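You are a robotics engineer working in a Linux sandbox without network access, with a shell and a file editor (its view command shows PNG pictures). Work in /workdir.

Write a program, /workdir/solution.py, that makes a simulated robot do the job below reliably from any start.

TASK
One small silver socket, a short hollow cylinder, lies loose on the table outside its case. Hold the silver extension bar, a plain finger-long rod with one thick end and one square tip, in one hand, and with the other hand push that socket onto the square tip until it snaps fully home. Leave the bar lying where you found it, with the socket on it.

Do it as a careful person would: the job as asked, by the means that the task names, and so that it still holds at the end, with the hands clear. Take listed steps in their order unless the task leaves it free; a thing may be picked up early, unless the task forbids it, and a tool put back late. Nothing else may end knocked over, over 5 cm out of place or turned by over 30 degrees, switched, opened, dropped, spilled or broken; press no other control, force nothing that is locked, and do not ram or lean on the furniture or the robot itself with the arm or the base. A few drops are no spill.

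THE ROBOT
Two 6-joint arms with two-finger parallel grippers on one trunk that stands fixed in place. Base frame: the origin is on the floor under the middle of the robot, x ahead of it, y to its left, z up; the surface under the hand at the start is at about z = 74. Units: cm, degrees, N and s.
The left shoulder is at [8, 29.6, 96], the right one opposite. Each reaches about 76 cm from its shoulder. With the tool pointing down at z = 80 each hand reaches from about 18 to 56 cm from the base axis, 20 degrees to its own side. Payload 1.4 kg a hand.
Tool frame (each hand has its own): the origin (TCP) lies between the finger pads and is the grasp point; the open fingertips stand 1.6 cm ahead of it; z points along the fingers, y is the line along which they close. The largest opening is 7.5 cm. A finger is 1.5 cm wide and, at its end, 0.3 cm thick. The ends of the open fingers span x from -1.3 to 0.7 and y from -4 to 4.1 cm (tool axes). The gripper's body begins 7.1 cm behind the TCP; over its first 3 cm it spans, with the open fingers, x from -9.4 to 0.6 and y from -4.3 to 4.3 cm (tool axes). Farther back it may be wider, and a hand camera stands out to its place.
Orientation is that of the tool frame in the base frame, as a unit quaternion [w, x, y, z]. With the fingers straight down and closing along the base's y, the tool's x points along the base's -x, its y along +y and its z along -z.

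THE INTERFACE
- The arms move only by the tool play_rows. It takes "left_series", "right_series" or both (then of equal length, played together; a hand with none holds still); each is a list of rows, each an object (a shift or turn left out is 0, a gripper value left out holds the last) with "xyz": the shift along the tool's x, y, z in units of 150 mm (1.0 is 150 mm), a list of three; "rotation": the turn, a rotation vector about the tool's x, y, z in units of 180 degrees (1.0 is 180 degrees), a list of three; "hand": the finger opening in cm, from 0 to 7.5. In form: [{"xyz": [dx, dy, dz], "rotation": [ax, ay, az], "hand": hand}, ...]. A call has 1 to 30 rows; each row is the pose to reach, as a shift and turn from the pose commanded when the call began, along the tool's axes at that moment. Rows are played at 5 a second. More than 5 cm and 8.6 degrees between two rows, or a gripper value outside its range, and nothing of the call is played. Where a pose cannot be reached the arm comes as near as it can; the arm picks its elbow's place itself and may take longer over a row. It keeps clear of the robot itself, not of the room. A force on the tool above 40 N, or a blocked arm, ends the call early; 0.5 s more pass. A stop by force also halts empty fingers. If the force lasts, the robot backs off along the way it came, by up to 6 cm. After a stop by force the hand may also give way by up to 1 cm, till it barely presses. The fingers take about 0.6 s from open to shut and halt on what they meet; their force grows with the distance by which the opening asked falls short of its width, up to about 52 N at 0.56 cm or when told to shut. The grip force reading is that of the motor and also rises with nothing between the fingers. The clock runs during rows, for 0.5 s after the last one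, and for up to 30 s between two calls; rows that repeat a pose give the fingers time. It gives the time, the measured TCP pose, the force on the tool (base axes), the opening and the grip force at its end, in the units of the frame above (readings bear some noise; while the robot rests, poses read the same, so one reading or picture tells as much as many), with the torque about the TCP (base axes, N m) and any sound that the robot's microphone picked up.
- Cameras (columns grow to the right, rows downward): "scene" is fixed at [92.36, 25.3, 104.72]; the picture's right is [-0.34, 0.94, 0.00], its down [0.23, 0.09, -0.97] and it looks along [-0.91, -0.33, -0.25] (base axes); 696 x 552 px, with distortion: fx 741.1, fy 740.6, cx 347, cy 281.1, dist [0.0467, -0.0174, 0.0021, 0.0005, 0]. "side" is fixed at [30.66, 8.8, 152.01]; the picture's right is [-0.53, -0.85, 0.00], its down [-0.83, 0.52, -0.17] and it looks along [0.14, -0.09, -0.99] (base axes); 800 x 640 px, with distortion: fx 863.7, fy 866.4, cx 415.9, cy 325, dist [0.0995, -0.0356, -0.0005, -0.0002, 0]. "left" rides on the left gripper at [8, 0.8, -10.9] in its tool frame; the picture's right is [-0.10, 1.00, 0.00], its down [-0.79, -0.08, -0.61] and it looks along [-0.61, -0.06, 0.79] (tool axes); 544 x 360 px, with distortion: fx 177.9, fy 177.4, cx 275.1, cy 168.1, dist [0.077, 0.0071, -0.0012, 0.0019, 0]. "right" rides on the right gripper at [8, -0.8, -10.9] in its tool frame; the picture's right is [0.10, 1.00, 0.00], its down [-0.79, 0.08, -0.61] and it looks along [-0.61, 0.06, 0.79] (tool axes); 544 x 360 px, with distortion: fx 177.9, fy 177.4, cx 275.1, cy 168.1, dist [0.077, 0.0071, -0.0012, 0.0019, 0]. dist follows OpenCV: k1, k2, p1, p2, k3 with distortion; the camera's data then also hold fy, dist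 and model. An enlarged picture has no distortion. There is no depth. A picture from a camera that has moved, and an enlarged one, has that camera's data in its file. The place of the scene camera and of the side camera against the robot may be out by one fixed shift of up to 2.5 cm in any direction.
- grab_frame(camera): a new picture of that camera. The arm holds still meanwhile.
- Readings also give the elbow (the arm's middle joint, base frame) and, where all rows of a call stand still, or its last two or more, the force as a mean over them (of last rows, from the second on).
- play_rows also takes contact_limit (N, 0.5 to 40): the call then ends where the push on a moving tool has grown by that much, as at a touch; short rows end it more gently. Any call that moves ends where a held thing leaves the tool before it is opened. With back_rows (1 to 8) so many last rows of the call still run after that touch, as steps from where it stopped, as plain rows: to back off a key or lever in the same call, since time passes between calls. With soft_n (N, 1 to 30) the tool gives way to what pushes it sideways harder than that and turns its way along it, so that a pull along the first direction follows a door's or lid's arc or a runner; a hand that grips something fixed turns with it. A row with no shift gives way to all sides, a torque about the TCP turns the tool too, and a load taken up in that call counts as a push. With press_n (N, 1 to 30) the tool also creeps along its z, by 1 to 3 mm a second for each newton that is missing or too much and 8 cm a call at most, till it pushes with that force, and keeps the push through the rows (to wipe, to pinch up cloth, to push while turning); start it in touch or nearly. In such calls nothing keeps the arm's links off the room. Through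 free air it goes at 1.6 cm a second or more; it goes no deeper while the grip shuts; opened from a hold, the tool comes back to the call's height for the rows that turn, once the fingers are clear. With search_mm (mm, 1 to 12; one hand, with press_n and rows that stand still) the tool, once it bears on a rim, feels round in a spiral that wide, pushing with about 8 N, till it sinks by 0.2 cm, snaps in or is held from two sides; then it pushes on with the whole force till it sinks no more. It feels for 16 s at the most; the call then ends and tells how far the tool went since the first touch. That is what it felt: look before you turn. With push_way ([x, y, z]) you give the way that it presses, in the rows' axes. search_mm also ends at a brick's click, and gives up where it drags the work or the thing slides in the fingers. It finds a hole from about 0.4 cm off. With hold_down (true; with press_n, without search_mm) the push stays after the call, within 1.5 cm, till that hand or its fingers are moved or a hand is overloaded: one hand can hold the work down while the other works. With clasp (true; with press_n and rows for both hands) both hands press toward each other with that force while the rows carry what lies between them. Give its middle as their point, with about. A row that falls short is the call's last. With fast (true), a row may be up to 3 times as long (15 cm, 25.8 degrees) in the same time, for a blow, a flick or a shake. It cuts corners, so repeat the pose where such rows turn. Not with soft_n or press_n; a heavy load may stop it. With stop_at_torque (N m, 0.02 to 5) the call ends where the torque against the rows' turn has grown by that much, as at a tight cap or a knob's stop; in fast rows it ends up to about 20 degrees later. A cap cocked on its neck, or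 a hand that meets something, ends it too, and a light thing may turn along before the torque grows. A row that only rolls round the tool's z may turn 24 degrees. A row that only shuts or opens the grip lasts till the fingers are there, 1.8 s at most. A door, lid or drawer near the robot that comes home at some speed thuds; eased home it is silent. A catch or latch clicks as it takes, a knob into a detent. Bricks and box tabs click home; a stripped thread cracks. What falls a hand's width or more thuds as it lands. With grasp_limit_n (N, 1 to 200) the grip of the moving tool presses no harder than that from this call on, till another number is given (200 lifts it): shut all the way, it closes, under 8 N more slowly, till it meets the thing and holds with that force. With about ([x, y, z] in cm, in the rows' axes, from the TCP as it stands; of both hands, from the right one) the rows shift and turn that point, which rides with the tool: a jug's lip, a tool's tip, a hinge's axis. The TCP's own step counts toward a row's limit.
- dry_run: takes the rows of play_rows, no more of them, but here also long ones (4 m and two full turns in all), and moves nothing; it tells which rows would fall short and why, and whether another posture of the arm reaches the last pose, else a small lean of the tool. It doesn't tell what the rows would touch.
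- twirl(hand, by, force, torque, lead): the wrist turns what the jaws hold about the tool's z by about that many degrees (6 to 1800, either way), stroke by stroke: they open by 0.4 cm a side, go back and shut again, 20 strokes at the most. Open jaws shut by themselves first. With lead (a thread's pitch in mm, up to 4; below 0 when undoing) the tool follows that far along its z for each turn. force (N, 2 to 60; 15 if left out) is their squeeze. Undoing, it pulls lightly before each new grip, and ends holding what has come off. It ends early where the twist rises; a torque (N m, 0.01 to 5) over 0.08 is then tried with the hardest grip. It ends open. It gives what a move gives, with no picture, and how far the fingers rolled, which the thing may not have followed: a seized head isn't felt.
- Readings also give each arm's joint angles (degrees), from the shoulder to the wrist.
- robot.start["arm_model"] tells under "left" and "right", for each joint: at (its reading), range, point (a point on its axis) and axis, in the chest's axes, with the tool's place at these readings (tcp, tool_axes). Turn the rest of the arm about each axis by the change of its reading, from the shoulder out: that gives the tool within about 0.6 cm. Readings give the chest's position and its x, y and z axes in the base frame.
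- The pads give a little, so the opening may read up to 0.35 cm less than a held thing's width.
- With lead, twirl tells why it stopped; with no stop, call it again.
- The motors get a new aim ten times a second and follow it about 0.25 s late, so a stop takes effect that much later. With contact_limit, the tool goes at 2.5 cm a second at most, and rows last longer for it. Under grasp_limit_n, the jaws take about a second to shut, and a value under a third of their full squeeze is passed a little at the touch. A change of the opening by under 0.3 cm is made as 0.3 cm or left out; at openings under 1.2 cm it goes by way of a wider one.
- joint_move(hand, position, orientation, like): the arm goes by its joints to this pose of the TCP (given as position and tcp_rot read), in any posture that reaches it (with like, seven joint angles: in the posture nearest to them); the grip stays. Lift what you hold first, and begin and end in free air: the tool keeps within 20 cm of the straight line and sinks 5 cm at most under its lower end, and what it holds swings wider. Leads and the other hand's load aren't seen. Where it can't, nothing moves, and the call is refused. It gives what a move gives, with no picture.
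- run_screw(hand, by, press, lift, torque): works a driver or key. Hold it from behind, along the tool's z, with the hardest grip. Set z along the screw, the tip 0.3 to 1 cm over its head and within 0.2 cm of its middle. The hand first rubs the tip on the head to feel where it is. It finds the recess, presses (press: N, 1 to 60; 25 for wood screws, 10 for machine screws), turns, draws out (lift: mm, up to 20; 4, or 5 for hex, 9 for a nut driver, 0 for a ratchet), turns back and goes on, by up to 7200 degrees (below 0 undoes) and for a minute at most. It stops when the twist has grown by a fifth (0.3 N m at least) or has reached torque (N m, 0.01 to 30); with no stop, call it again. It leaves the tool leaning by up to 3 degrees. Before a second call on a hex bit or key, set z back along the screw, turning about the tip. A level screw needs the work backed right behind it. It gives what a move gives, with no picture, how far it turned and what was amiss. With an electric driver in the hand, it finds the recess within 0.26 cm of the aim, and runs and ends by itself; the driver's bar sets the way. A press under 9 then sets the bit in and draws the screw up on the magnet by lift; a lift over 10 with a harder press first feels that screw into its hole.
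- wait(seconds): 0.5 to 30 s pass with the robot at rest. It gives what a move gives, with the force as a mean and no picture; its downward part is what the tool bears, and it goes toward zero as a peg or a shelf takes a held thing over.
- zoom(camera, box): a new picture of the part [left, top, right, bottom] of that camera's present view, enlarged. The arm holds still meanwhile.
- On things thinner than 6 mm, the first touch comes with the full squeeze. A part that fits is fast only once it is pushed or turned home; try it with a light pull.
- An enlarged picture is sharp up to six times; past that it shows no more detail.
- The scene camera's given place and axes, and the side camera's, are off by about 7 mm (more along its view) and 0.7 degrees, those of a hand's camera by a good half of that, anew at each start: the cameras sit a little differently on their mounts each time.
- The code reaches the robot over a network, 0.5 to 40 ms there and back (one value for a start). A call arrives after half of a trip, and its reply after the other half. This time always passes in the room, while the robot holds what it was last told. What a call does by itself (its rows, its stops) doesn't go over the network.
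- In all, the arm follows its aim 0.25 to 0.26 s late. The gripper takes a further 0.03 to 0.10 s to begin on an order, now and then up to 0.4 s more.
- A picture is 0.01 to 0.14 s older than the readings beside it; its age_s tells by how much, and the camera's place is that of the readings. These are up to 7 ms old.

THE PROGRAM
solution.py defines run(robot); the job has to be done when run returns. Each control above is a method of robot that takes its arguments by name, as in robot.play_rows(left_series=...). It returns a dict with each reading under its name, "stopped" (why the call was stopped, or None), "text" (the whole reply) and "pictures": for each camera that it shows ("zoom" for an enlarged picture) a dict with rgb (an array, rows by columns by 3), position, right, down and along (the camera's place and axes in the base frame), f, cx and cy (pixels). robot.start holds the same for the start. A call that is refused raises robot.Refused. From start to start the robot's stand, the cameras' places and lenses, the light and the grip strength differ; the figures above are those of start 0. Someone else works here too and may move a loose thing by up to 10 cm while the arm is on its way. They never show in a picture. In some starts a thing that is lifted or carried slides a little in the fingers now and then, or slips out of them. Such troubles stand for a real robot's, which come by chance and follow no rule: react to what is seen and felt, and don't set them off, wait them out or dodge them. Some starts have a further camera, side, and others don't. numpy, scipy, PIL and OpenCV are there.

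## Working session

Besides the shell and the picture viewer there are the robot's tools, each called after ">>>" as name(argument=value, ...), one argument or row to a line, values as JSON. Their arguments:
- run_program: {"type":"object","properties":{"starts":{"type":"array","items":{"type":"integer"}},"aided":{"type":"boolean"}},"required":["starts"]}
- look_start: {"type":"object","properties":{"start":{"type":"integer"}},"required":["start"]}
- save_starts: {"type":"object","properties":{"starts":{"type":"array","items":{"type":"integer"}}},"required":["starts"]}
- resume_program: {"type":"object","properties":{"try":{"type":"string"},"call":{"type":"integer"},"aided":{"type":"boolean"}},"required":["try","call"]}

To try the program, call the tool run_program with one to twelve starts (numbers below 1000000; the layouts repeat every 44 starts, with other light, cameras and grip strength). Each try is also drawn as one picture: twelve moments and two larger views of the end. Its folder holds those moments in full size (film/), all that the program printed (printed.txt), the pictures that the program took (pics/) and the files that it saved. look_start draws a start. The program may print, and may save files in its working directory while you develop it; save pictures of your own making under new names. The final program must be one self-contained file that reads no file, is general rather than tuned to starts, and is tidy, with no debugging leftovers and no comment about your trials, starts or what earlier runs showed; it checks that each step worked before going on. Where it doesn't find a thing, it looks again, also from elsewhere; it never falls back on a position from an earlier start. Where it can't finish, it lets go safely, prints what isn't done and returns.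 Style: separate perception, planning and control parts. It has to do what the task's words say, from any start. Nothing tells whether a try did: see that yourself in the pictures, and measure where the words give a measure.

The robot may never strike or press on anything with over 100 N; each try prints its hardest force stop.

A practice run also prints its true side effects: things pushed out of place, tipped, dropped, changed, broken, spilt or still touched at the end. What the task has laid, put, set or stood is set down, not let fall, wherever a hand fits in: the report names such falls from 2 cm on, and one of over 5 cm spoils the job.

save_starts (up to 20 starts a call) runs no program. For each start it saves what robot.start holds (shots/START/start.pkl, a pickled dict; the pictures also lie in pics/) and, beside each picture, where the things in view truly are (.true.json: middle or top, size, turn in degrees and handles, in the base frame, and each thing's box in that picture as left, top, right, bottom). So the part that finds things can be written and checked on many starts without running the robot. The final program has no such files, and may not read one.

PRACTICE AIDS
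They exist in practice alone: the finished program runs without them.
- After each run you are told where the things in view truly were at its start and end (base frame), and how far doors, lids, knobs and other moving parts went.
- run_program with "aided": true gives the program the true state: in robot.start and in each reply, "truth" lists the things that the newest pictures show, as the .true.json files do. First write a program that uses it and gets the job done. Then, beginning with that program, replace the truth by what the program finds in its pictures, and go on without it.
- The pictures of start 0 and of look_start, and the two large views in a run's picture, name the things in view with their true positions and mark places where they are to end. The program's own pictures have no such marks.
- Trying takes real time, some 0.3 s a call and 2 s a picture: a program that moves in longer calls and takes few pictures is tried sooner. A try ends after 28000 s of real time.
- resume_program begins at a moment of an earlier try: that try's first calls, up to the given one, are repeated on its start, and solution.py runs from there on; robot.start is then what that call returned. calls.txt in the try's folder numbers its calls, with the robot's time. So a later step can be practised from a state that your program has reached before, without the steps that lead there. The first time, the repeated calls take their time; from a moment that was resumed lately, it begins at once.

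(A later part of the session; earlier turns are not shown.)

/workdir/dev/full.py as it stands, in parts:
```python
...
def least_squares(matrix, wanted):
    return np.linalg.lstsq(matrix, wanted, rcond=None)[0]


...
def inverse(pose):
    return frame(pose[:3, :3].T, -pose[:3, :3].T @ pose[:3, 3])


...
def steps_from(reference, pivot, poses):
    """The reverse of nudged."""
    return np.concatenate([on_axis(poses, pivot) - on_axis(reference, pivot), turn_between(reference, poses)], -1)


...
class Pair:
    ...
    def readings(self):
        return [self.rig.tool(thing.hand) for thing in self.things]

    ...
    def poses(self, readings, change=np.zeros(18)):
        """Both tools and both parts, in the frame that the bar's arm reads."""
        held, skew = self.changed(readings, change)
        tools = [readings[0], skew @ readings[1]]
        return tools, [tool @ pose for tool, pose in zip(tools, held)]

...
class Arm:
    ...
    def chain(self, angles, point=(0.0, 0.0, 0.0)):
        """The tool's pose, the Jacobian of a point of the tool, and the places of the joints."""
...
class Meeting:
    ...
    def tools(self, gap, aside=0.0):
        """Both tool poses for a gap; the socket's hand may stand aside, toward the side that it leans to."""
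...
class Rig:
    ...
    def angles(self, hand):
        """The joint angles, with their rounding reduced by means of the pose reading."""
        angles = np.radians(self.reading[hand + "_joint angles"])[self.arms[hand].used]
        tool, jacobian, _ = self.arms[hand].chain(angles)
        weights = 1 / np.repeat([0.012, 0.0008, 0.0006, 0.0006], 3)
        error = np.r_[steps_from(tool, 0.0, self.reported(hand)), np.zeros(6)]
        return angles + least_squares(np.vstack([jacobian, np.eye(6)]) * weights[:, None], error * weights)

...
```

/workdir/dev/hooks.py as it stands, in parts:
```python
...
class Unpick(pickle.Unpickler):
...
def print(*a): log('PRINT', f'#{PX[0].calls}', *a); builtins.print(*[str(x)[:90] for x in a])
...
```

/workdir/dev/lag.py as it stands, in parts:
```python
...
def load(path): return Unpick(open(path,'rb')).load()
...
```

>>> run_program(
  starts=[110,38,13,105,35,17,40,41,42,43,2,21],
  aided=true,
)

```text
start 110: the program ran to its end; ended at 189 s after 144 calls; force stops 0; side effects: none; picture: runs/038_start110/film.png
truly, at the start (base frame, cm): extension bar middle [53.0, -3.8, 74.7], turned 0.0 degrees; 10 mm socket middle [49.7, -10.0, 74.8], turned -90.0 degrees; 2.1 mm hex key middle [59.8, -24.6, 74.4], turned -170.0 degrees; 2.2 mm hex key middle [61.6, -22.0, 75.7], turned -74.0 degrees; 2 mm hex key middle [61.7, -22.2, 75.7], turned -74.0 degrees; 2.5 mm hex key middle [61.7, -21.5, 75.7], turned -74.0 degrees; 3 mm hex key middle [61.7, -20.9, 75.7], turned -74.0 degrees; 1.5 mm hex key middle [61.8, -22.6, 75.7], turned -74.0 degrees; 1.3 mm hex key middle [61.8, -22.9, 75.7], turned -74.0 degrees; 4 mm hex key middle [60.8, -24.0, 74.2], turned 8.0 degrees; hex key holder middle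 [63.0, -20.3, 74.9], turned -74.0 degrees; 4.5 mm hex key middle [62.7, -21.6, 75.2], turned -74.0 degrees; 3.5 mm hex key middle [62.8, -22.8, 75.2], turned -74.0 degrees; 5 mm hex key middle [62.8, -20.9, 75.2], turned -74.0 degrees; 6 mm hex key middle [62.8, -20.0, 75.2], turned -74.0 degrees; wall switch middle [53.7, -42.1, 75.6], turned -98.0 degrees
truly, at the end (base frame, cm): extension bar middle [53.3, -3.6, 74.8], turned 0.0 degrees; wall switch toggle middle [52.3, -41.4, 75.6], turned to -26.0 degrees (shut -26.0, open 26.0); wall switch middle [53.7, -42.1, 75.6], turned -98.0 degrees; red test probe middle [54.1, -43.8, 77.3], turned 155.0 degrees; 2.1 mm hex key middle [59.8, -24.6, 74.4], turned -170.0 degrees; 10 mm socket middle [53.3, -7.6, 74.8], turned 1.0 degrees; multimeter dial middle [63.6, 26.0, 77.9], turned to -60.0 degrees (shut -60.0, open 60.0); 4 mm hex key middle [60.8, -24.0, 74.2], turned 8.0 degrees; red test lead middle [57.0, -43.7, 76.5]; 1.3 mm hex key middle [61.8, -22.9, 75.7], turned -74.0 degrees; 1.5 mm hex key middle [61.8, -22.6, 75.7], turned -74.0 degrees; 2 mm hex key middle [61.7, -22.2, 75.7], turned -74.0 degrees; 2.2 mm hex key middle [61.6, -22.0, 75.7], turned -74.0 degrees; black test lead middle [56.4, -43.3, 74.7]; 2.5 mm hex key middle [61.7, -21.5, 75.7], turned -74.0 degrees; 3 mm hex key middle [61.7, -20.9, 75.7], turned -74.0 degrees
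truly, parts that move: wall switch toggle turns from -26 (shut) to 26 (open) degrees: -26 at the start, -26 to -26 on the way, -26 at the end; multimeter dial turns from -60 (shut) to 60 (open) degrees: -60 at the start, -60 to -60 on the way, -60 at the end; socket case lid turns from 0 (shut) to 165 (open) degrees: -0 at the start, -0 to -0 on the way, -0 at the end
The socket is on the bar, and the bar lies where it was found.

start 38: the program ran to its end; ended at 258 s after 186 calls; force stops 0; side effects: none; picture: runs/038_start38/film.png
truly, at the start (base frame, cm): extension bar middle [53.0, -3.8, 74.7], turned 0.0 degrees; 10 mm socket middle [49.7, -10.0, 74.8], turned -90.0 degrees; 3 mm hex key middle [61.7, -20.9, 75.7], turned -74.0 degrees; 4 mm hex key middle [60.8, -24.0, 74.2], turned 8.0 degrees; wall switch middle [53.7, -42.1, 75.6], turned -98.0 degrees; hex key holder middle [63.0, -20.3, 74.9], turned -74.0 degrees; red test probe middle [54.1, -43.8, 77.3], turned 155.0 degrees; 5 mm hex key middle [62.8, -20.9, 75.2], turned -74.0 degrees; 6 mm hex key middle [62.8, -20.0, 75.2], turned -74.0 degrees; red test lead middle [57.0, -43.7, 76.5]; black test lead middle [56.4, -43.3, 74.7]; spare lead with a bare end middle [60.6, -41.9, 76.7]; multimeter dial middle [63.6, 26.0, 77.9], turned to -60.0 degrees (shut -60.0, open 60.0); red lead plug middle [55.6, -47.2, 74.4], turned 146.0 degrees; black lead plug middle [61.9, -41.1, 74.4], turned 80.0 degrees; black test probe middle [64.6, -40.2, 74.7], turned 71.0 degrees
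truly, at the end (base frame, cm): extension bar middle [53.5, -3.9, 74.8], turned 0.0 degrees; wall switch toggle middle [52.3, -41.4, 75.6], turned to -26.0 degrees (shut -26.0, open 26.0); wall switch middle [53.7, -42.1, 75.6], turned -98.0 degrees; 2.1 mm hex key middle [59.8, -24.6, 74.4], turned -170.0 degrees; red test probe middle [54.1, -43.8, 77.3], turned 155.0 degrees; 10 mm socket middle [53.5, -7.8, 74.8], turned 0.0 degrees; 4 mm hex key middle [60.8, -24.0, 74.2], turned 8.0 degrees; 2.2 mm hex key middle [61.6, -22.0, 75.7], turned -74.0 degrees; multimeter dial middle [63.6, 26.0, 77.9], turned to -60.0 degrees (shut -60.0, open 60.0); red test lead middle [57.0, -43.7, 76.5]; black test lead middle [56.4, -43.3, 74.7]; 2.5 mm hex key middle [61.7, -21.5, 75.7], turned -74.0 degrees; 3 mm hex key middle [61.7, -20.9, 75.7], turned -74.0 degrees; hex key holder middle [63.0, -20.3, 74.9], turned -74.0 degrees; 3.5 mm hex key middle [62.8, -22.8, 75.2], turned -74.0 degrees; 4.5 mm hex key middle [62.7, -21.6, 75.2], turned -74.0 degrees
truly, parts that move: multimeter dial turns from -60 (shut) to 60 (open) degrees: -60 at the start, -60 to -60 on the way, -60 at the end; socket case lid turns from 0 (shut) to 165 (open) degrees: -0 at the start, -0 to -0 on the way, -0 at the end; wall switch toggle turns from -26 (shut) to 26 (open) degrees: -26 at the start, -26 to -26 on the way, -26 at the end
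Setback: stopped in row 10 (left hand): the held thing left the tool
The socket is on the bar, and the bar lies where it was found.

start 13: the program ran to its end; ended at 182 s after 134 calls; force stops 0; side effects: none; picture: runs/038_start13/film.png
truly, at the start (base frame, cm): extension bar middle [53.0, 6.3, 74.7], turned 0.0 degrees; 10 mm socket middle [49.7, 0.0, 74.8], turned -90.0 degrees; 2.1 mm hex key middle [59.8, -14.6, 74.4], turned -170.0 degrees; 2.2 mm hex key middle [61.7, -11.9, 75.7], turned -74.0 degrees; 2 mm hex key middle [61.7, -12.2, 75.7], turned -74.0 degrees; 2.5 mm hex key middle [61.7, -11.5, 75.7], turned -74.0 degrees; 3 mm hex key middle [61.7, -10.9, 75.7], turned -74.0 degrees; 1.5 mm hex key middle [61.8, -12.6, 75.7], turned -74.0 degrees; 4 mm hex key middle [60.8, -14.0, 74.2], turned 8.0 degrees; hex key holder middle [63.0, -10.3, 74.9], turned -74.0 degrees; 4.5 mm hex key middle [62.7, -11.6, 75.2], turned -74.0 degrees; 3.5 mm hex key middle [62.8, -12.8, 75.2], turned -74.0 degrees; 5 mm hex key middle [62.8, -10.9, 75.2], turned -74.0 degrees; 6 mm hex key middle [62.8, -10.0, 75.2], turned -74.0 degrees; red test lead middle [57.0, -33.6, 76.5]; black test lead middle [56.4, -33.3, 74.7]
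truly, at the end (base frame, cm): extension bar middle [53.3, 6.2, 74.8], turned 1.0 degrees; wall switch toggle middle [52.3, -31.4, 75.6], turned to -26.0 degrees (shut -26.0, open 26.0); red test probe middle [54.1, -33.7, 77.3], turned 155.0 degrees; wall switch middle [53.7, -32.1, 75.6], turned -98.0 degrees; red test lead middle [57.0, -33.6, 76.5]; black test lead middle [56.4, -33.3, 74.7]; red lead plug middle [55.6, -37.2, 74.4], turned 146.0 degrees; spare lead with a bare end middle [60.6, -31.9, 76.7]; 2.1 mm hex key middle [59.8, -14.6, 74.4], turned -170.0 degrees; black lead plug middle [62.0, -31.1, 74.4], turned 80.0 degrees; multimeter dial middle [63.6, 36.0, 77.9], turned to -60.0 degrees (shut -60.0, open 60.0); 4 mm hex key middle [60.8, -14.0, 74.2], turned 8.0 degrees; 10 mm socket middle [53.3, 2.3, 74.8], turned 88.0 degrees; black test probe middle [64.6, -30.2, 74.7], turned 71.0 degrees; 1.5 mm hex key middle [61.8, -12.6, 75.7], turned -74.0 degrees; 2 mm hex key middle [61.7, -12.2, 75.7], turned -74.0 degrees
truly, parts that move: wall switch toggle turns from -26 (shut) to 26 (open) degrees: -26 at the start, -26 to -26 on the way, -26 at the end; multimeter dial turns from -60 (shut) to 60 (open) degrees: -60 at the start, -60 to -60 on the way, -60 at the end; socket case lid turns from 0 (shut) to 165 (open) degrees: -0 at the start, -0 to -0 on the way, -0 at the end
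The socket is on the bar, and the bar lies where it was found.

start 105: the program ran to its end; ended at 198 s after 141 calls; force stops 0; side effects: none; picture: runs/038_start105/film.png
truly, at the start (base frame, cm): extension bar middle [53.0, 6.3, 74.7], turned 0.0 degrees; 10 mm socket middle [49.7, 0.0, 74.8], turned -90.0 degrees; 2.2 mm hex key middle [61.7, -11.9, 75.7], turned -74.0 degrees; 2.5 mm hex key middle [61.7, -11.5, 75.7], turned -74.0 degrees; 3 mm hex key middle [61.7, -10.9, 75.7], turned -74.0 degrees; 4 mm hex key middle [60.8, -14.0, 74.2], turned 8.0 degrees; wall switch middle [53.7, -32.1, 75.6], turned -98.0 degrees; hex key holder middle [63.0, -10.3, 74.9], turned -74.0 degrees; 4.5 mm hex key middle [62.7, -11.6, 75.2], turned -74.0 degrees; 3.5 mm hex key middle [62.8, -12.8, 75.2], turned -74.0 degrees; 5 mm hex key middle [62.8, -10.9, 75.2], turned -74.0 degrees; 6 mm hex key middle [62.8, -10.0, 75.2], turned -74.0 degrees; red test probe middle [54.1, -33.7, 77.3], turned 155.0 degrees; red test lead middle [57.0, -33.6, 76.5]; black test lead middle [56.4, -33.3, 74.7]; spare lead with a bare end middle [60.6, -31.9, 76.7]
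truly, at the end (base frame, cm): extension bar middle [53.2, 6.2, 74.8], turned -1.0 degrees; wall switch toggle middle [52.3, -31.4, 75.6], turned to -26.0 degrees (shut -26.0, open 26.0); red test probe middle [54.1, -33.7, 77.3], turned 155.0 degrees; wall switch middle [53.7, -32.1, 75.6], turned -98.0 degrees; red test lead middle [57.0, -33.6, 76.5]; black test lead middle [56.4, -33.3, 74.7]; red lead plug middle [55.6, -37.2, 74.4], turned 146.0 degrees; spare lead with a bare end middle [60.6, -31.9, 76.7]; black lead plug middle [62.0, -31.1, 74.4], turned 80.0 degrees; 4 mm hex key middle [60.8, -14.0, 74.2], turned 8.0 degrees; multimeter dial middle [63.6, 36.0, 77.9], turned to -60.0 degrees (shut -60.0, open 60.0); 10 mm socket middle [53.1, 2.0, 74.8], turned 178.0 degrees; black test probe middle [64.6, -30.2, 74.7], turned 71.0 degrees; 2.2 mm hex key middle [61.7, -11.9, 75.7], turned -74.0 degrees; 2.5 mm hex key middle [61.7, -11.5, 75.7], turned -74.0 degrees; 3 mm hex key middle [61.7, -10.9, 75.7], turned -74.0 degrees
truly, parts that move: socket case lid turns from 0 (shut) to 165 (open) degrees: -0 at the start, -0 to -0 on the way, -0 at the end; wall switch toggle turns from -26 (shut) to 26 (open) degrees: -26 at the start, -26 to -26 on the way, -26 at the end; multimeter dial turns from -60 (shut) to 60 (open) degrees: -60 at the start, -60 to -60 on the way, -60 at the end; socket case catch turns from 0 (shut) to 25 (open) degrees: -0 at the start, -0 to -0 on the way, -0 at the end
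The socket is on the bar, and the bar lies where it was found.

start 35: the program ran to its end; ended at 191 s after 139 calls; force stops 0; side effects: none; picture: runs/038_start35/film.png
truly, at the start (base frame, cm): extension bar middle [53.0, 1.2, 74.7], turned 0.0 degrees; 10 mm socket middle [49.7, -5.0, 74.8], turned -90.0 degrees; 2.1 mm hex key middle [59.8, -19.6, 74.4], turned -170.0 degrees; wall switch toggle middle [52.3, -36.4, 75.6], turned to -26.0 degrees (shut -26.0, open 26.0); 1.3 mm hex key middle [61.8, -17.9, 75.7], turned -74.0 degrees; 2 mm hex key middle [61.7, -17.2, 75.7], turned -74.0 degrees; 1.5 mm hex key middle [61.8, -17.6, 75.7], turned -74.0 degrees; 2.2 mm hex key middle [61.6, -17.0, 75.7], turned -74.0 degrees; wall switch middle [53.7, -37.1, 75.6], turned -98.0 degrees; 2.5 mm hex key middle [61.7, -16.5, 75.7], turned -74.0 degrees; 4 mm hex key middle [60.8, -19.0, 74.2], turned 8.0 degrees; 3 mm hex key middle [61.7, -15.9, 75.7], turned -74.0 degrees; red test probe middle [54.1, -38.8, 77.3], turned 155.0 degrees; hex key holder middle [63.0, -15.3, 74.9], turned -74.0 degrees; 3.5 mm hex key middle [62.8, -17.8, 75.2], turned -74.0 degrees; 4.5 mm hex key middle [62.7, -16.6, 75.2], turned -74.0 degrees
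truly, at the end (base frame, cm): extension bar middle [53.1, 1.4, 74.8], turned 0.0 degrees; wall switch toggle middle [52.3, -36.4, 75.6], turned to -26.0 degrees (shut -26.0, open 26.0); wall switch middle [53.7, -37.1, 75.6], turned -98.0 degrees; red test probe middle [54.1, -38.8, 77.3], turned 155.0 degrees; red test lead middle [57.0, -38.7, 76.5]; black test lead middle [56.4, -38.3, 74.7]; 2.1 mm hex key middle [59.8, -19.6, 74.4], turned -170.0 degrees; spare lead with a bare end middle [60.6, -36.9, 76.7]; 4 mm hex key middle [60.8, -19.0, 74.2], turned 8.0 degrees; multimeter dial middle [63.6, 31.0, 77.9], turned to -60.0 degrees (shut -60.0, open 60.0); 1.3 mm hex key middle [61.8, -17.9, 75.7], turned -74.0 degrees; 1.5 mm hex key middle [61.8, -17.6, 75.7], turned -74.0 degrees; 2 mm hex key middle [61.7, -17.2, 75.7], turned -74.0 degrees; 2.2 mm hex key middle [61.6, -17.0, 75.7], turned -74.0 degrees; 2.5 mm hex key middle [61.7, -16.5, 75.7], turned -74.0 degrees; 3 mm hex key middle [61.7, -15.9, 75.7], turned -74.0 degrees
truly, parts that move: wall switch toggle turns from -26 (shut) to 26 (open) degrees: -26 at the start, -26 to -26 on the way, -26 at the end; multimeter dial turns from -60 (shut) to 60 (open) degrees: -60 at the start, -60 to -60 on the way, -60 at the end; socket case lid turns from 0 (shut) to 165 (open) degrees: -0 at the start, -0 to -0 on the way, -0 at the end
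The socket is on the bar, and the bar lies where it was found.

start 17: the program ran to its end; ended at 187 s after 131 calls; force stops 0; side effects: none; picture: runs/038_start17/film.png
truly, at the start (base frame, cm): extension bar middle [53.0, 6.2, 74.7], turned 0.0 degrees; 10 mm socket middle [49.7, 0.0, 74.8], turned -90.0 degrees; wall switch toggle middle [52.3, -31.4, 75.6], turned to -26.0 degrees (shut -26.0, open 26.0); 2.1 mm hex key middle [59.8, -14.6, 74.4], turned -170.0 degrees; 2.2 mm hex key middle [61.6, -12.0, 75.7], turned -74.0 degrees; 3 mm hex key middle [61.7, -10.9, 75.7], turned -74.0 degrees; 2 mm hex key middle [61.7, -12.2, 75.7], turned -74.0 degrees; 2.5 mm hex key middle [61.7, -11.5, 75.7], turned -74.0 degrees; 1.5 mm hex key middle [61.8, -12.6, 75.7], turned -74.0 degrees; 1.3 mm hex key middle [61.8, -12.9, 75.7], turned -74.0 degrees; wall switch middle [53.7, -32.1, 75.6], turned -98.0 degrees; 4 mm hex key middle [60.8, -14.0, 74.2], turned 8.0 degrees; red test probe middle [54.1, -33.8, 77.3], turned 155.0 degrees; hex key holder middle [63.0, -10.3, 74.9], turned -74.0 degrees; 4.5 mm hex key middle [62.7, -11.6, 75.2], turned -74.0 degrees
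truly, at the end (base frame, cm): extension bar middle [53.2, 6.0, 74.8], turned -1.0 degrees; wall switch toggle middle [52.3, -31.4, 75.6], turned to -26.0 degrees (shut -26.0, open 26.0); red test probe middle [54.1, -33.8, 77.3], turned 155.0 degrees; wall switch middle [53.7, -32.1, 75.6], turned -98.0 degrees; red test lead middle [57.0, -33.7, 76.5]; black test lead middle [56.4, -33.3, 74.7]; red lead plug middle [55.6, -37.2, 74.4], turned 146.0 degrees; spare lead with a bare end middle [60.6, -31.9, 76.7]; 2.1 mm hex key middle [59.8, -14.6, 74.4], turned -170.0 degrees; black lead plug middle [61.9, -31.1, 74.4], turned 80.0 degrees; 4 mm hex key middle [60.8, -14.0, 74.2], turned 8.0 degrees; multimeter dial middle [63.6, 36.0, 77.9], turned to -60.0 degrees (shut -60.0, open 60.0); 10 mm socket middle [53.2, 2.1, 74.8], turned 86.0 degrees; black test probe middle [64.6, -30.2, 74.7], turned 71.0 degrees; 1.3 mm hex key middle [61.8, -12.9, 75.7], turned -74.0 degrees; 1.5 mm hex key middle [61.8, -12.6, 75.7], turned -74.0 degrees
truly, parts that move: wall switch toggle turns from -26 (shut) to 26 (open) degrees: -26 at the start, -26 to -26 on the way, -26 at the end; multimeter dial turns from -60 (shut) to 60 (open) degrees: -60 at the start, -60 to -60 on the way, -60 at the end; socket case lid turns from 0 (shut) to 165 (open) degrees: -0 at the start, -0 to -0 on the way, -0 at the end
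The socket is on the bar, and the bar lies where it was found.

start 40: the program ran to its end; ended at 187 s after 133 calls; force stops 0; side effects: none; picture: runs/038_start40/film.png
truly, at the start (base frame, cm): extension bar middle [53.0, -3.8, 74.7], turned 0.0 degrees; 10 mm socket middle [49.7, -10.0, 74.8], turned -90.0 degrees; 3 mm hex key middle [61.7, -20.9, 75.7], turned -74.0 degrees; 2.5 mm hex key middle [61.7, -21.5, 75.7], turned -74.0 degrees; 2.2 mm hex key middle [61.6, -22.0, 75.7], turned -74.0 degrees; 4 mm hex key middle [60.8, -24.0, 74.2], turned 8.0 degrees; hex key holder middle [63.0, -20.3, 74.9], turned -74.0 degrees; 4.5 mm hex key middle [62.7, -21.6, 75.2], turned -74.0 degrees; 6 mm hex key middle [62.8, -20.0, 75.2], turned -74.0 degrees; 5 mm hex key middle [62.8, -20.9, 75.2], turned -74.0 degrees; wall switch toggle middle [52.3, -41.4, 75.6], turned to -26.0 degrees (shut -26.0, open 26.0); wall switch middle [53.7, -42.1, 75.6], turned -98.0 degrees; red test probe middle [54.1, -43.8, 77.3], turned 155.0 degrees; red test lead middle [57.0, -43.7, 76.5]; black test lead middle [56.4, -43.3, 74.7]; spare lead with a bare end middle [60.6, -41.9, 76.7]
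truly, at the end (base frame, cm): extension bar middle [53.4, -3.9, 74.8], turned -1.0 degrees; wall switch toggle middle [52.3, -41.4, 75.6], turned to -26.0 degrees (shut -26.0, open 26.0); wall switch middle [53.7, -42.1, 75.6], turned -98.0 degrees; 2.1 mm hex key middle [59.8, -24.6, 74.4], turned -170.0 degrees; red test probe middle [54.1, -43.8, 77.3], turned 155.0 degrees; 10 mm socket middle [53.3, -7.8, 74.8], turned 0.0 degrees; 4 mm hex key middle [60.8, -24.0, 74.2], turned 8.0 degrees; multimeter dial middle [63.6, 26.0, 77.9], turned to -60.0 degrees (shut -60.0, open 60.0); 2 mm hex key middle [61.7, -22.2, 75.7], turned -74.0 degrees; 2.2 mm hex key middle [61.6, -22.0, 75.7], turned -74.0 degrees; 2.5 mm hex key middle [61.7, -21.5, 75.7], turned -74.0 degrees; red test lead middle [57.0, -43.7, 76.5]; 3 mm hex key middle [61.7, -20.9, 75.7], turned -74.0 degrees; black test lead middle [56.4, -43.3, 74.7]; hex key holder middle [63.0, -20.3, 74.9], turned -74.0 degrees; 3.5 mm hex key middle [62.8, -22.8, 75.2], turned -74.0 degrees
truly, parts that move: wall switch toggle turns from -26 (shut) to 26 (open) degrees: -26 at the start, -26 to -26 on the way, -26 at the end; multimeter dial turns from -60 (shut) to 60 (open) degrees: -60 at the start, -60 to -60 on the way, -60 at the end; socket case lid turns from 0 (shut) to 165 (open) degrees: -0 at the start, -0 to -0 on the way, -0 at the end; socket case catch turns from 0 (shut) to 25 (open) degrees: -0 at the start, -0 to -0 on the way, -0 at the end
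The socket is on the bar, and the bar lies where it was found.

start 41: the program ran to its end; ended at 170 s after 119 calls; force stops 0; side effects: none; picture: runs/038_start41/film.png
truly, at the start (base frame, cm): extension bar middle [53.0, 1.2, 74.7], turned 0.0 degrees; 10 mm socket middle [49.7, -5.0, 74.8], turned -90.0 degrees; multimeter dial middle [63.6, 31.0, 77.9], turned to -60.0 degrees (shut -60.0, open 60.0); multimeter middle [65.0, 31.0, 75.7], turned -90.0 degrees; wall switch toggle middle [52.3, -36.4, 75.6], turned to -26.0 degrees (shut -26.0, open 26.0); 2.2 mm hex key middle [61.6, -17.0, 75.7], turned -74.0 degrees; 3 mm hex key middle [61.7, -15.9, 75.7], turned -74.0 degrees; 2.5 mm hex key middle [61.7, -16.5, 75.7], turned -74.0 degrees; 2 mm hex key middle [61.7, -17.2, 75.7], turned -74.0 degrees; 1.5 mm hex key middle [61.8, -17.6, 75.7], turned -74.0 degrees; 1.3 mm hex key middle [61.8, -17.9, 75.7], turned -74.0 degrees; 4 mm hex key middle [60.8, -19.0, 74.2], turned 8.0 degrees; hex key holder middle [63.0, -15.3, 74.9], turned -74.0 degrees; wall switch middle [53.7, -37.1, 75.6], turned -98.0 degrees; 4.5 mm hex key middle [62.7, -16.6, 75.2], turned -74.0 degrees; 5 mm hex key middle [62.8, -15.9, 75.2], turned -74.0 degrees
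truly, at the end (base frame, cm): extension bar middle [53.2, 1.4, 74.8], turned 0.0 degrees; wall switch toggle middle [52.3, -36.4, 75.6], turned to -26.0 degrees (shut -26.0, open 26.0); wall switch middle [53.7, -37.1, 75.6], turned -98.0 degrees; red test probe middle [54.1, -38.8, 77.3], turned 155.0 degrees; red test lead middle [57.0, -38.7, 76.5]; black test lead middle [56.4, -38.3, 74.7]; 2.1 mm hex key middle [59.8, -19.6, 74.4], turned -170.0 degrees; spare lead with a bare end middle [60.6, -36.9, 76.7]; multimeter dial middle [63.6, 31.0, 77.9], turned to -60.0 degrees (shut -60.0, open 60.0); 4 mm hex key middle [60.8, -19.0, 74.2], turned 8.0 degrees; 1.3 mm hex key middle [61.8, -17.9, 75.7], turned -74.0 degrees; 1.5 mm hex key middle [61.8, -17.6, 75.7], turned -74.0 degrees; 2 mm hex key middle [61.7, -17.2, 75.7], turned -74.0 degrees; 2.2 mm hex key middle [61.6, -17.0, 75.7], turned -74.0 degrees; 2.5 mm hex key middle [61.7, -16.5, 75.7], turned -74.0 degrees; 3 mm hex key middle [61.7, -15.9, 75.7], turned -74.0 degrees
truly, parts that move: multimeter dial turns from -60 (shut) to 60 (open) degrees: -60 at the start, -60 to -60 on the way, -60 at the end; wall switch toggle turns from -26 (shut) to 26 (open) degrees: -26 at the start, -26 to -26 on the way, -26 at the end; socket case lid turns from 0 (shut) to 165 (open) degrees: -0 at the start, -0 to -0 on the way, -0 at the end
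The socket is on the bar, and the bar lies where it was found.

start 42: the program ran to its end; ended at 189 s after 139 calls; force stops 0; side effects: none; picture: runs/038_start42/film.png
truly, at the start (base frame, cm): extension bar middle [53.0, -3.8, 74.7], turned 0.0 degrees; 10 mm socket middle [49.7, -10.0, 74.8], turned -90.0 degrees; 2.1 mm hex key middle [59.8, -24.6, 74.4], turned -170.0 degrees; 3 mm hex key middle [61.7, -20.9, 75.7], turned -74.0 degrees; 2.5 mm hex key middle [61.7, -21.5, 75.7], turned -74.0 degrees; 2.2 mm hex key middle [61.6, -22.0, 75.7], turned -74.0 degrees; 2 mm hex key middle [61.7, -22.2, 75.7], turned -74.0 degrees; 1.5 mm hex key middle [61.8, -22.6, 75.7], turned -74.0 degrees; 1.3 mm hex key middle [61.8, -22.9, 75.7], turned -74.0 degrees; hex key holder middle [63.0, -20.3, 74.9], turned -74.0 degrees; 4 mm hex key middle [60.8, -24.0, 74.2], turned 8.0 degrees; 6 mm hex key middle [62.8, -20.0, 75.2], turned -74.0 degrees; 5 mm hex key middle [62.8, -20.9, 75.2], turned -74.0 degrees; 4.5 mm hex key middle [62.7, -21.6, 75.2], turned -74.0 degrees; wall switch middle [53.7, -42.1, 75.6], turned -98.0 degrees; red test probe middle [54.1, -43.8, 77.3], turned 155.0 degrees
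truly, at the end (base frame, cm): extension bar middle [53.2, -3.9, 74.8], turned 0.0 degrees; wall switch toggle middle [52.3, -41.4, 75.6], turned to -26.0 degrees (shut -26.0, open 26.0); wall switch middle [53.7, -42.1, 75.6], turned -98.0 degrees; 2.1 mm hex key middle [59.8, -24.6, 74.4], turned -170.0 degrees; red test probe middle [54.1, -43.8, 77.3], turned 155.0 degrees; 10 mm socket middle [53.2, -7.8, 74.8], turned 2.0 degrees; 4 mm hex key middle [60.8, -24.0, 74.2], turned 8.0 degrees; 1.3 mm hex key middle [61.8, -22.9, 75.7], turned -74.0 degrees; 2 mm hex key middle [61.7, -22.2, 75.7], turned -74.0 degrees; 1.5 mm hex key middle [61.8, -22.6, 75.7], turned -74.0 degrees; 2.2 mm hex key middle [61.6, -22.0, 75.7], turned -74.0 degrees; red test lead middle [57.0, -43.7, 76.5]; 2.5 mm hex key middle [61.7, -21.5, 75.7], turned -74.0 degrees; multimeter dial middle [63.6, 26.0, 77.9], turned to -60.0 degrees (shut -60.0, open 60.0); 3 mm hex key middle [61.7, -20.9, 75.7], turned -74.0 degrees; black test lead middle [56.4, -43.3, 74.7]
truly, parts that move: multimeter dial turns from -60 (shut) to 60 (open) degrees: -60 at the start, -60 to -60 on the way, -60 at the end; wall switch toggle turns from -26 (shut) to 26 (open) degrees: -26 at the start, -26 to -26 on the way, -26 at the end; socket case lid turns from 0 (shut) to 165 (open) degrees: -0 at the start, -0 to -0 on the way, -0 at the end
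The socket is on the bar, and the bar lies where it was found.

start 43: the program ran to its end; ended at 229 s after 168 calls; force stops 0; side effects: none; picture: runs/038_start43/film.png
truly, at the start (base frame, cm): extension bar middle [53.0, 1.2, 74.7], turned 0.0 degrees; 10 mm socket middle [49.7, -5.0, 74.8], turned -90.0 degrees; 2.1 mm hex key middle [59.8, -19.6, 74.4], turned -170.0 degrees; 2.2 mm hex key middle [61.6, -17.0, 75.7], turned -74.0 degrees; 3 mm hex key middle [61.7, -15.9, 75.7], turned -74.0 degrees; 2.5 mm hex key middle [61.7, -16.5, 75.7], turned -74.0 degrees; 2 mm hex key middle [61.7, -17.2, 75.7], turned -74.0 degrees; 1.5 mm hex key middle [61.8, -17.6, 75.7], turned -74.0 degrees; 1.3 mm hex key middle [61.8, -17.9, 75.7], turned -74.0 degrees; 4 mm hex key middle [60.8, -19.0, 74.2], turned 8.0 degrees; hex key holder middle [63.0, -15.3, 74.9], turned -74.0 degrees; wall switch middle [53.7, -37.1, 75.6], turned -98.0 degrees; multimeter dial middle [63.6, 31.0, 77.9], turned to -60.0 degrees (shut -60.0, open 60.0); 4.5 mm hex key middle [62.7, -16.6, 75.2], turned -74.0 degrees; red test probe middle [54.1, -38.8, 77.3], turned 155.0 degrees; 5 mm hex key middle [62.8, -15.9, 75.2], turned -74.0 degrees
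truly, at the end (base frame, cm): extension bar middle [52.9, 1.0, 74.8], turned -1.0 degrees; wall switch toggle middle [52.3, -36.4, 75.6], turned to -26.0 degrees (shut -26.0, open 26.0); wall switch middle [53.7, -37.1, 75.6], turned -98.0 degrees; red test probe middle [54.1, -38.8, 77.3], turned 155.0 degrees; red test lead middle [57.0, -38.7, 76.5]; black test lead middle [56.4, -38.3, 74.7]; 2.1 mm hex key middle [59.8, -19.6, 74.4], turned -170.0 degrees; spare lead with a bare end middle [60.6, -36.9, 76.7]; 4 mm hex key middle [60.8, -19.0, 74.2], turned 8.0 degrees; multimeter dial middle [63.6, 31.0, 77.9], turned to -60.0 degrees (shut -60.0, open 60.0); 1.3 mm hex key middle [61.8, -17.9, 75.7], turned -74.0 degrees; 1.5 mm hex key middle [61.8, -17.6, 75.7], turned -74.0 degrees; 2 mm hex key middle [61.7, -17.2, 75.7], turned -74.0 degrees; 2.2 mm hex key middle [61.6, -17.0, 75.7], turned -74.0 degrees; 10 mm socket middle [52.8, -2.9, 74.8], turned 0.0 degrees; 2.5 mm hex key middle [61.7, -16.5, 75.7], turned -74.0 degrees
truly, parts that move: multimeter dial turns from -60 (shut) to 60 (open) degrees: -60 at the start, -60 to -60 on the way, -60 at the end; wall switch toggle turns from -26 (shut) to 26 (open) degrees: -26 at the start, -26 to -26 on the way, -26 at the end; socket case lid turns from 0 (shut) to 165 (open) degrees: -0 at the start, -0 to -0 on the way, -0 at the end
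Setback: stopped in row 6 (left hand): the held thing left the tool
The socket is on the bar, and the bar lies where it was found.

start 2: the program ran to its end; ended at 185 s after 133 calls; force stops 0; side effects: none; picture: runs/038_start2/film.png
truly, at the start (base frame, cm): extension bar middle [53.0, -3.8, 74.7], turned 0.0 degrees; 10 mm socket middle [49.7, -10.0, 74.8], turned -90.0 degrees; 2.1 mm hex key middle [59.8, -24.6, 74.4], turned -170.0 degrees; 3 mm hex key middle [61.7, -20.9, 75.7], turned -74.0 degrees; 2.5 mm hex key middle [61.7, -21.5, 75.7], turned -74.0 degrees; 2.2 mm hex key middle [61.6, -22.0, 75.7], turned -74.0 degrees; 2 mm hex key middle [61.7, -22.2, 75.7], turned -74.0 degrees; 1.5 mm hex key middle [61.8, -22.6, 75.7], turned -74.0 degrees; 1.3 mm hex key middle [61.8, -22.9, 75.7], turned -74.0 degrees; 4 mm hex key middle [60.8, -24.0, 74.2], turned 8.0 degrees; hex key holder middle [63.0, -20.3, 74.9], turned -74.0 degrees; 4.5 mm hex key middle [62.7, -21.6, 75.2], turned -74.0 degrees; 5 mm hex key middle [62.8, -20.9, 75.2], turned -74.0 degrees; 6 mm hex key middle [62.8, -20.0, 75.2], turned -74.0 degrees; 3.5 mm hex key middle [62.8, -22.8, 75.2], turned -74.0 degrees; wall switch middle [53.7, -42.1, 75.6], turned -98.0 degrees
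truly, at the end (base frame, cm): extension bar middle [53.7, -3.8, 74.8], turned 0.0 degrees; wall switch middle [53.7, -42.1, 75.6], turned -98.0 degrees; 2.1 mm hex key middle [59.8, -24.6, 74.4], turned -170.0 degrees; red test probe middle [54.1, -43.8, 77.3], turned 155.0 degrees; 10 mm socket middle [53.7, -7.7, 74.8], turned 2.0 degrees; 4 mm hex key middle [60.8, -24.0, 74.2], turned 8.0 degrees; 1.3 mm hex key middle [61.8, -22.9, 75.7], turned -74.0 degrees; 2 mm hex key middle [61.7, -22.2, 75.7], turned -74.0 degrees; 1.5 mm hex key middle [61.8, -22.6, 75.7], turned -74.0 degrees; 2.2 mm hex key middle [61.6, -22.0, 75.7], turned -74.0 degrees; 2.5 mm hex key middle [61.7, -21.5, 75.7], turned -74.0 degrees; red test lead middle [57.0, -43.7, 76.5]; 3 mm hex key middle [61.7, -20.9, 75.7], turned -74.0 degrees; multimeter dial middle [63.6, 26.0, 77.9], turned to -60.0 degrees (shut -60.0, open 60.0); black test lead middle [56.4, -43.3, 74.7]; hex key holder middle [63.0, -20.3, 74.9], turned -74.0 degrees
truly, parts that move: multimeter dial turns from -60 (shut) to 60 (open) degrees: -60 at the start, -60 to -60 on the way, -60 at the end; wall switch toggle turns from -26 (shut) to 26 (open) degrees: -26 at the start, -26 to -26 on the way, -26 at the end; socket case lid turns from 0 (shut) to 165 (open) degrees: -0 at the start, -0 to -0 on the way, -0 at the end
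The socket is on the bar, and the bar lies where it was found.

start 21: the program ran to its end; ended at 195 s after 141 calls; force stops 0; side effects: none; picture: runs/038_start21/film.png
truly, at the start (base frame, cm): extension bar middle [53.0, 6.2, 74.7], turned 0.0 degrees; 10 mm socket middle [49.7, 0.0, 74.8], turned -90.0 degrees; 2.1 mm hex key middle [59.8, -14.6, 74.4], turned -170.0 degrees; 3 mm hex key middle [61.7, -10.9, 75.7], turned -74.0 degrees; 2.2 mm hex key middle [61.6, -12.0, 75.7], turned -74.0 degrees; 2.5 mm hex key middle [61.7, -11.5, 75.7], turned -74.0 degrees; 4 mm hex key middle [60.8, -14.0, 74.2], turned 8.0 degrees; hex key holder middle [63.0, -10.3, 74.9], turned -74.0 degrees; 4.5 mm hex key middle [62.7, -11.6, 75.2], turned -74.0 degrees; 5 mm hex key middle [62.8, -10.9, 75.2], turned -74.0 degrees; 6 mm hex key middle [62.8, -10.0, 75.2], turned -74.0 degrees; 3.5 mm hex key middle [62.8, -12.8, 75.2], turned -74.0 degrees; wall switch middle [53.7, -32.1, 75.6], turned -98.0 degrees; red test probe middle [54.1, -33.8, 77.3], turned 155.0 degrees; red test lead middle [57.0, -33.7, 76.5]; black test lead middle [56.4, -33.3, 74.7]
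truly, at the end (base frame, cm): extension bar middle [53.2, 6.1, 74.8], turned 0.0 degrees; wall switch toggle middle [52.3, -31.4, 75.6], turned to -26.0 degrees (shut -26.0, open 26.0); red test probe middle [54.1, -33.8, 77.3], turned 155.0 degrees; wall switch middle [53.7, -32.1, 75.6], turned -98.0 degrees; red test lead middle [57.0, -33.7, 76.5]; black test lead middle [56.4, -33.3, 74.7]; red lead plug middle [55.6, -37.2, 74.4], turned 146.0 degrees; spare lead with a bare end middle [60.6, -31.9, 76.7]; 2.1 mm hex key middle [59.8, -14.6, 74.4], turned -170.0 degrees; black lead plug middle [61.9, -31.1, 74.4], turned 80.0 degrees; multimeter dial middle [63.6, 36.0, 77.9], turned to -60.0 degrees (shut -60.0, open 60.0); 4 mm hex key middle [60.8, -14.0, 74.2], turned 8.0 degrees; 10 mm socket middle [53.2, 2.2, 74.8], turned -91.0 degrees; black test probe middle [64.6, -30.2, 74.7], turned 71.0 degrees; 2.2 mm hex key middle [61.6, -12.0, 75.7], turned -74.0 degrees; 2.5 mm hex key middle [61.7, -11.5, 75.7], turned -74.0 degrees
truly, parts that move: wall switch toggle turns from -26 (shut) to 26 (open) degrees: -26 at the start, -26 to -26 on the way, -26 at the end; multimeter dial turns from -60 (shut) to 60 (open) degrees: -60 at the start, -60 to -60 on the way, -60 at the end; socket case lid turns from 0 (shut) to 165 (open) degrees: -0 at the start, -0 to -0 on the way, -0 at the end
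The socket is on the bar, and the bar lies where it was found.
```

```bash
cd /workdir && for s in 105 110; do echo == $s; grep -E "press #|RIM|Setback|snap|held" runs/038_start$s/log.txt | cut -c1-170; grep truth runs/038_start$s/log.txt | tail -3; done; for d in runs/038_*; do echo $d $(grep -c snap $d/log.txt) $(grep -c "^engage" $d/log.txt) $(grep truth $d/log.txt | tail -1 | cut -c1-200); done
```

```text
== 105
  held left [0.07 0.   0.12] [-0.   0.8  0.4] roll 172 0
  held right [ 0.18  0.   -0.02] [-0.   0.6  0. ] roll 4 0
  press #111 F [0.  0.  2.5] trim [ 0.04 -0.05 -1.19] -> [-0.64  0.29 -0.09] [-7.8  8.9 -2.8]
  press #112 F [0.  0.  2.5] trim [ 0.86 -0.03 -1.19] -> [ 0.03  0.11 -0.1 ] [-7.7  9.  -0.9]
  press #113 F [0.  0.  2.5] trim [ 1.11  0.15 -1.19] -> [ 0.38  0.29 -0.26] [-7.5  9.1  0. ]
RIM -0.26
  press #114 F [1.2 1.2 2.5] trim [ 1.11  0.15 -1.19] -> [-0.05 -0.01 -0.43] [-7.3  8.7 -1. ]
  press #115 F [0.  0.  2.5] trim [ 1.11  0.15 -1.19] -> [ 0.05  0.11 -0.6 ] [ 1.1 -0.   0.8]
  press #116 F [0.  0.  2.5] trim [ 1.11  0.15 -1.19] -> [ 0.06  0.13 -0.77] [ 1.4 -0.2  1.1]
  press #117 F [0.  0.  2.5] trim [ 1.11  0.15 -1.19] -> [ 0.04  0.12 -0.88] [ 1.5 -0.2  1.4]
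  press #118 F [ 0.  0. -4.] trim [ 1.11  0.15 -1.19] -> [-0.11  0.14 -0.05] [ 0.3 -0.6  1.1]
  press #119 F [0. 0. 0.] trim [ 1.11  0.15 -1.19] -> [-0.09  0.15 -0.53] [ 1.1 -0.7  1.1]
  held left [0.09 0.01 0.05] [ 0.   1.1 -0.1] roll 173 0
  truth #123 t=165.9 [('ext', [36.6, 13.0, 78.5], 39.0, 92), ('10 ', [39.0, 9.6, 78.3], 34.0, 93)]
  truth #138 t=189.6 [('ext', [53.2, 6.2, 74.8], -1.0, 90), ('10 ', [53.1, 2.0, 74.8], 178.0, 89)]
  truth #139 t=189.6 [('ext', [53.2, 6.2, 74.8], -1.0, 90), ('10 ', [53.1, 2.0, 74.8], 178.0, 89)]
== 110
  held left [ 0.04 -0.03  0.15] [ 0.   0.4 -1. ] roll 157 0
  held right [-0.08  0.    0.1 ] [ 0.  -0.3  0. ] roll 59 0
  press #112 F [0.  0.  2.5] trim [ 0.16  0.03 -1.75] -> [-0.7   0.17 -0.38] [-6.4  9.5 -2.3]
  press #113 F [0.  0.  2.5] trim [ 1.02  0.16 -1.75] -> [ 0.14  0.19 -0.53] [-6.5  9.8 -0.4]
RIM -0.53
  press #114 F [1.2 1.2 2.5] trim [ 1.02  0.16 -1.75] -> [-0.08  0.01 -0.66] [-6.4  9.4 -0.5]
  press #115 F [0.  0.  2.5] trim [ 1.02  0.16 -1.75] -> [-0.07  0.15 -0.87] [1.5 0.2 0.6]
#116 t=146.7 None ['heard: snap']
  press #116 F [0.  0.  2.5] trim [ 1.02  0.16 -1.75] -> [-0.02  0.17 -1.46] [2.9 0.2 1.2]
  press #117 F [ 0.  0. -4.] trim [ 1.02  0.16 -1.75] -> [-0.12  0.2  -0.56] [ 1.2 -0.   0.8]
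  press #118 F [0. 0. 0.] trim [ 1.02  0.16 -1.75] -> [-0.06  0.12 -0.9 ] [ 1.9 -0.1  1. ]
  held left [ 0.01 -0.01  0.19] [ 0.   0.4 -0. ] roll 153 0
  truth #122 t=155.1 [('ext', [39.3, 6.9, 78.0], 22.0, 90), ('10 ', [40.8, 3.3, 78.0], 23.0, 90)]
  truth #141 t=181.2 [('ext', [53.3, -3.6, 74.8], 0.0, 90), ('10 ', [53.3, -7.6, 74.8], 1.0, 90)]
  truth #142 t=181.2 [('ext', [53.3, -3.6, 74.8], 0.0, 90), ('10 ', [53.3, -7.6, 74.8], 1.0, 90)]
runs/038_start105 0 1 truth #139 t=189.6 [('ext', [53.2, 6.2, 74.8], -1.0, 90), ('10 ', [53.1, 2.0, 74.8], 178.0, 89)]
runs/038_start110 1 1 truth #142 t=181.2 [('ext', [53.3, -3.6, 74.8], 0.0, 90), ('10 ', [53.3, -7.6, 74.8], 1.0, 90)]
runs/038_start13 1 1 truth #132 t=174.0 [('ext', [53.3, 6.2, 74.8], 1.0, 91), ('10 ', [53.3, 2.3, 74.8], 88.0, 90)]
runs/038_start17 1 1 truth #129 t=179.6 [('ext', [53.2, 6.0, 74.8], -1.0, 90), ('10 ', [53.2, 2.1, 74.8], 86.0, 89)]
runs/038_start2 1 1 truth #129 t=174.7 [('ext', [53.7, -3.8, 74.8], 0.0, 90), ('10 ', [53.7, -7.7, 74.8], 2.0, 90)]
runs/038_start21 1 1 truth #139 t=187.1 [('ext', [53.2, 6.1, 74.8], 0.0, 90), ('10 ', [53.2, 2.2, 74.8], -91.0, 89)]
runs/038_start35 1 1 truth #137 t=180.9 [('ext', [53.1, 1.4, 74.8], 0.0, 90), ('10 ', [53.1, -2.5, 74.8], 0.0, 90)]
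runs/038_start38 1 1 truth #184 t=248.2 [('ext', [53.5, -3.9, 74.8], 0.0, 90), ('10 ', [53.5, -7.8, 74.8], 0.0, 90)]
runs/038_start40 1 1 truth #131 t=175.7 [('ext', [53.4, -3.9, 74.8], -1.0, 90), ('10 ', [53.3, -7.8, 74.8], 0.0, 90)]
runs/038_start41 1 1 truth #117 t=161.2 [('ext', [53.2, 1.4, 74.8], 0.0, 90), ('10 ', [53.2, -2.5, 74.8], -1.0, 90)]
runs/038_start42 1 1 truth #135 t=178.7 [('ext', [53.2, -3.9, 74.8], 0.0, 90), ('10 ', [53.2, -7.8, 74.8], 2.0, 89)]
runs/038_start43 1 1 truth #167 t=219.6 [('ext', [52.9, 1.0, 74.8], -1.0, 90), ('10 ', [52.8, -2.9, 74.8], 0.0, 90)]
```

```bash
cd /workdir && ls runs/038_start105/*.pkl | tr '\n' ' '; grep -E "look #" runs/038_start105/log.txt; cat > /tmp/sk.py <<'P'
import sys,glob,pickle,numpy as np
sys.argv=['x']
src=open('/workdir/dev/full.py').read()+open('/workdir/dev/hooks.py').read()
import os; os.chdir('/tmp'); exec(src)
np.set_printoptions(precision=1,suppress=True,linewidth=200)
for f in sorted(glob.glob('/workdir/runs/038_*/state_*_press_home.pkl')):
    job,j=Unpick(open(f,'rb')).load(); pair=j.pair; rig=job.rig
    r=pair.readings(); tools,parts=pair.poses(r)
    d=steps_from(r[1]@pair.things[1].held,2.5,parts[1])
    ax=parts[0][:3,:3]
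    rel=inverse(tools[0])@tools[1]; q=np.r_[rig.angles('left'),rig.angles('right')]; dq=np.zeros(12); sg=np.tile([1,1,1,2,2,2.],2)
    for it in range(4):
        tl,jl,_=rig.arms['left'].chain((q+dq)[:6],rel[:3,3]); tr,jr,_=rig.arms['right'].chain((q+dq)[6:])
        J=np.c_[-jl,jr]; e=steps_from(tr,0,tl@rel)+J@dq
        dq=sg*least_squares(J*sg,e)
    print(f.split('/')[3][4:], d[:3]@ax, np.degrees(d[3:]@ax), 'dq',np.degrees(dq), 'F', np.round(rig.reading['left_wrist_force'],0), np.round(rig.reading['right_wrist_force'],0))
P
python3 /tmp/sk.py
```

```text
runs/038_start105/state_0_take_stock.pkl runs/038_start105/state_110_engage.pkl runs/038_start105/state_115_press_home.pkl runs/038_start105/state_119_take_stock.pkl runs/038_start105/state_122_check_hold.pkl runs/038_start105/state_123_put_back.pkl runs/038_start105/state_125_lay_down.pkl runs/038_start105/state_139_take_stock.pkl runs/038_start105/state_1_take.pkl runs/038_start105/state_45_check_hold.pkl runs/038_start105/state_47_take.pkl runs/038_start105/state_91_check_hold.pkl runs/038_start105/state_92_meet.pkl runs/038_start105/trace.pkl  look #99 [-7.28  5.73  5.56] [ 0.   0.6 -1.7] -> [-9.7   4.48  7.59] [-4.2 -3.7 -7.2]
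 look #106 [0.04 0.06 3.85] [1.  0.2 0.1] -> [0.   1.2  3.63] [-1.6 -0.9  0.9]
 look #110 [-0.16 -0.1   1.43] [ 0.  -0.2 -0.4] -> [-0.04  0.05  1.19] [ 1.7  3.4 -0.9]Traceback (most recent call last):
  File "/tmp/sk.py", line 16, in <module>
    print(f.split('/')[3][4:], d[:3]@ax, np.degrees(d[3:]@ax), 'dq',np.degrees(dq), 'F', np.round(rig.reading['left_wrist_force'],0), np.round(rig.reading['right_wrist_force'],0))
    ~~~~~^^^^^^^^^^^^^^^^^^^^^^^^^^^^^^^^^^^^^^^^^^^^^^^^^^^^^^^^^^^^^^^^^^^^^^^^^^^^^^^^^^^^^^^^^^^^^^^^^^^^^^^^^^^^^^^^^^^^^^^^^^^^^^^^^^^^^^^^^^^^^^^^^^^^^^^^^^^^^^^^^^^^^^^^^^
  File "<string>", line 1470, in print
AttributeError: 'NoneType' object has no attribute 'calls'
```

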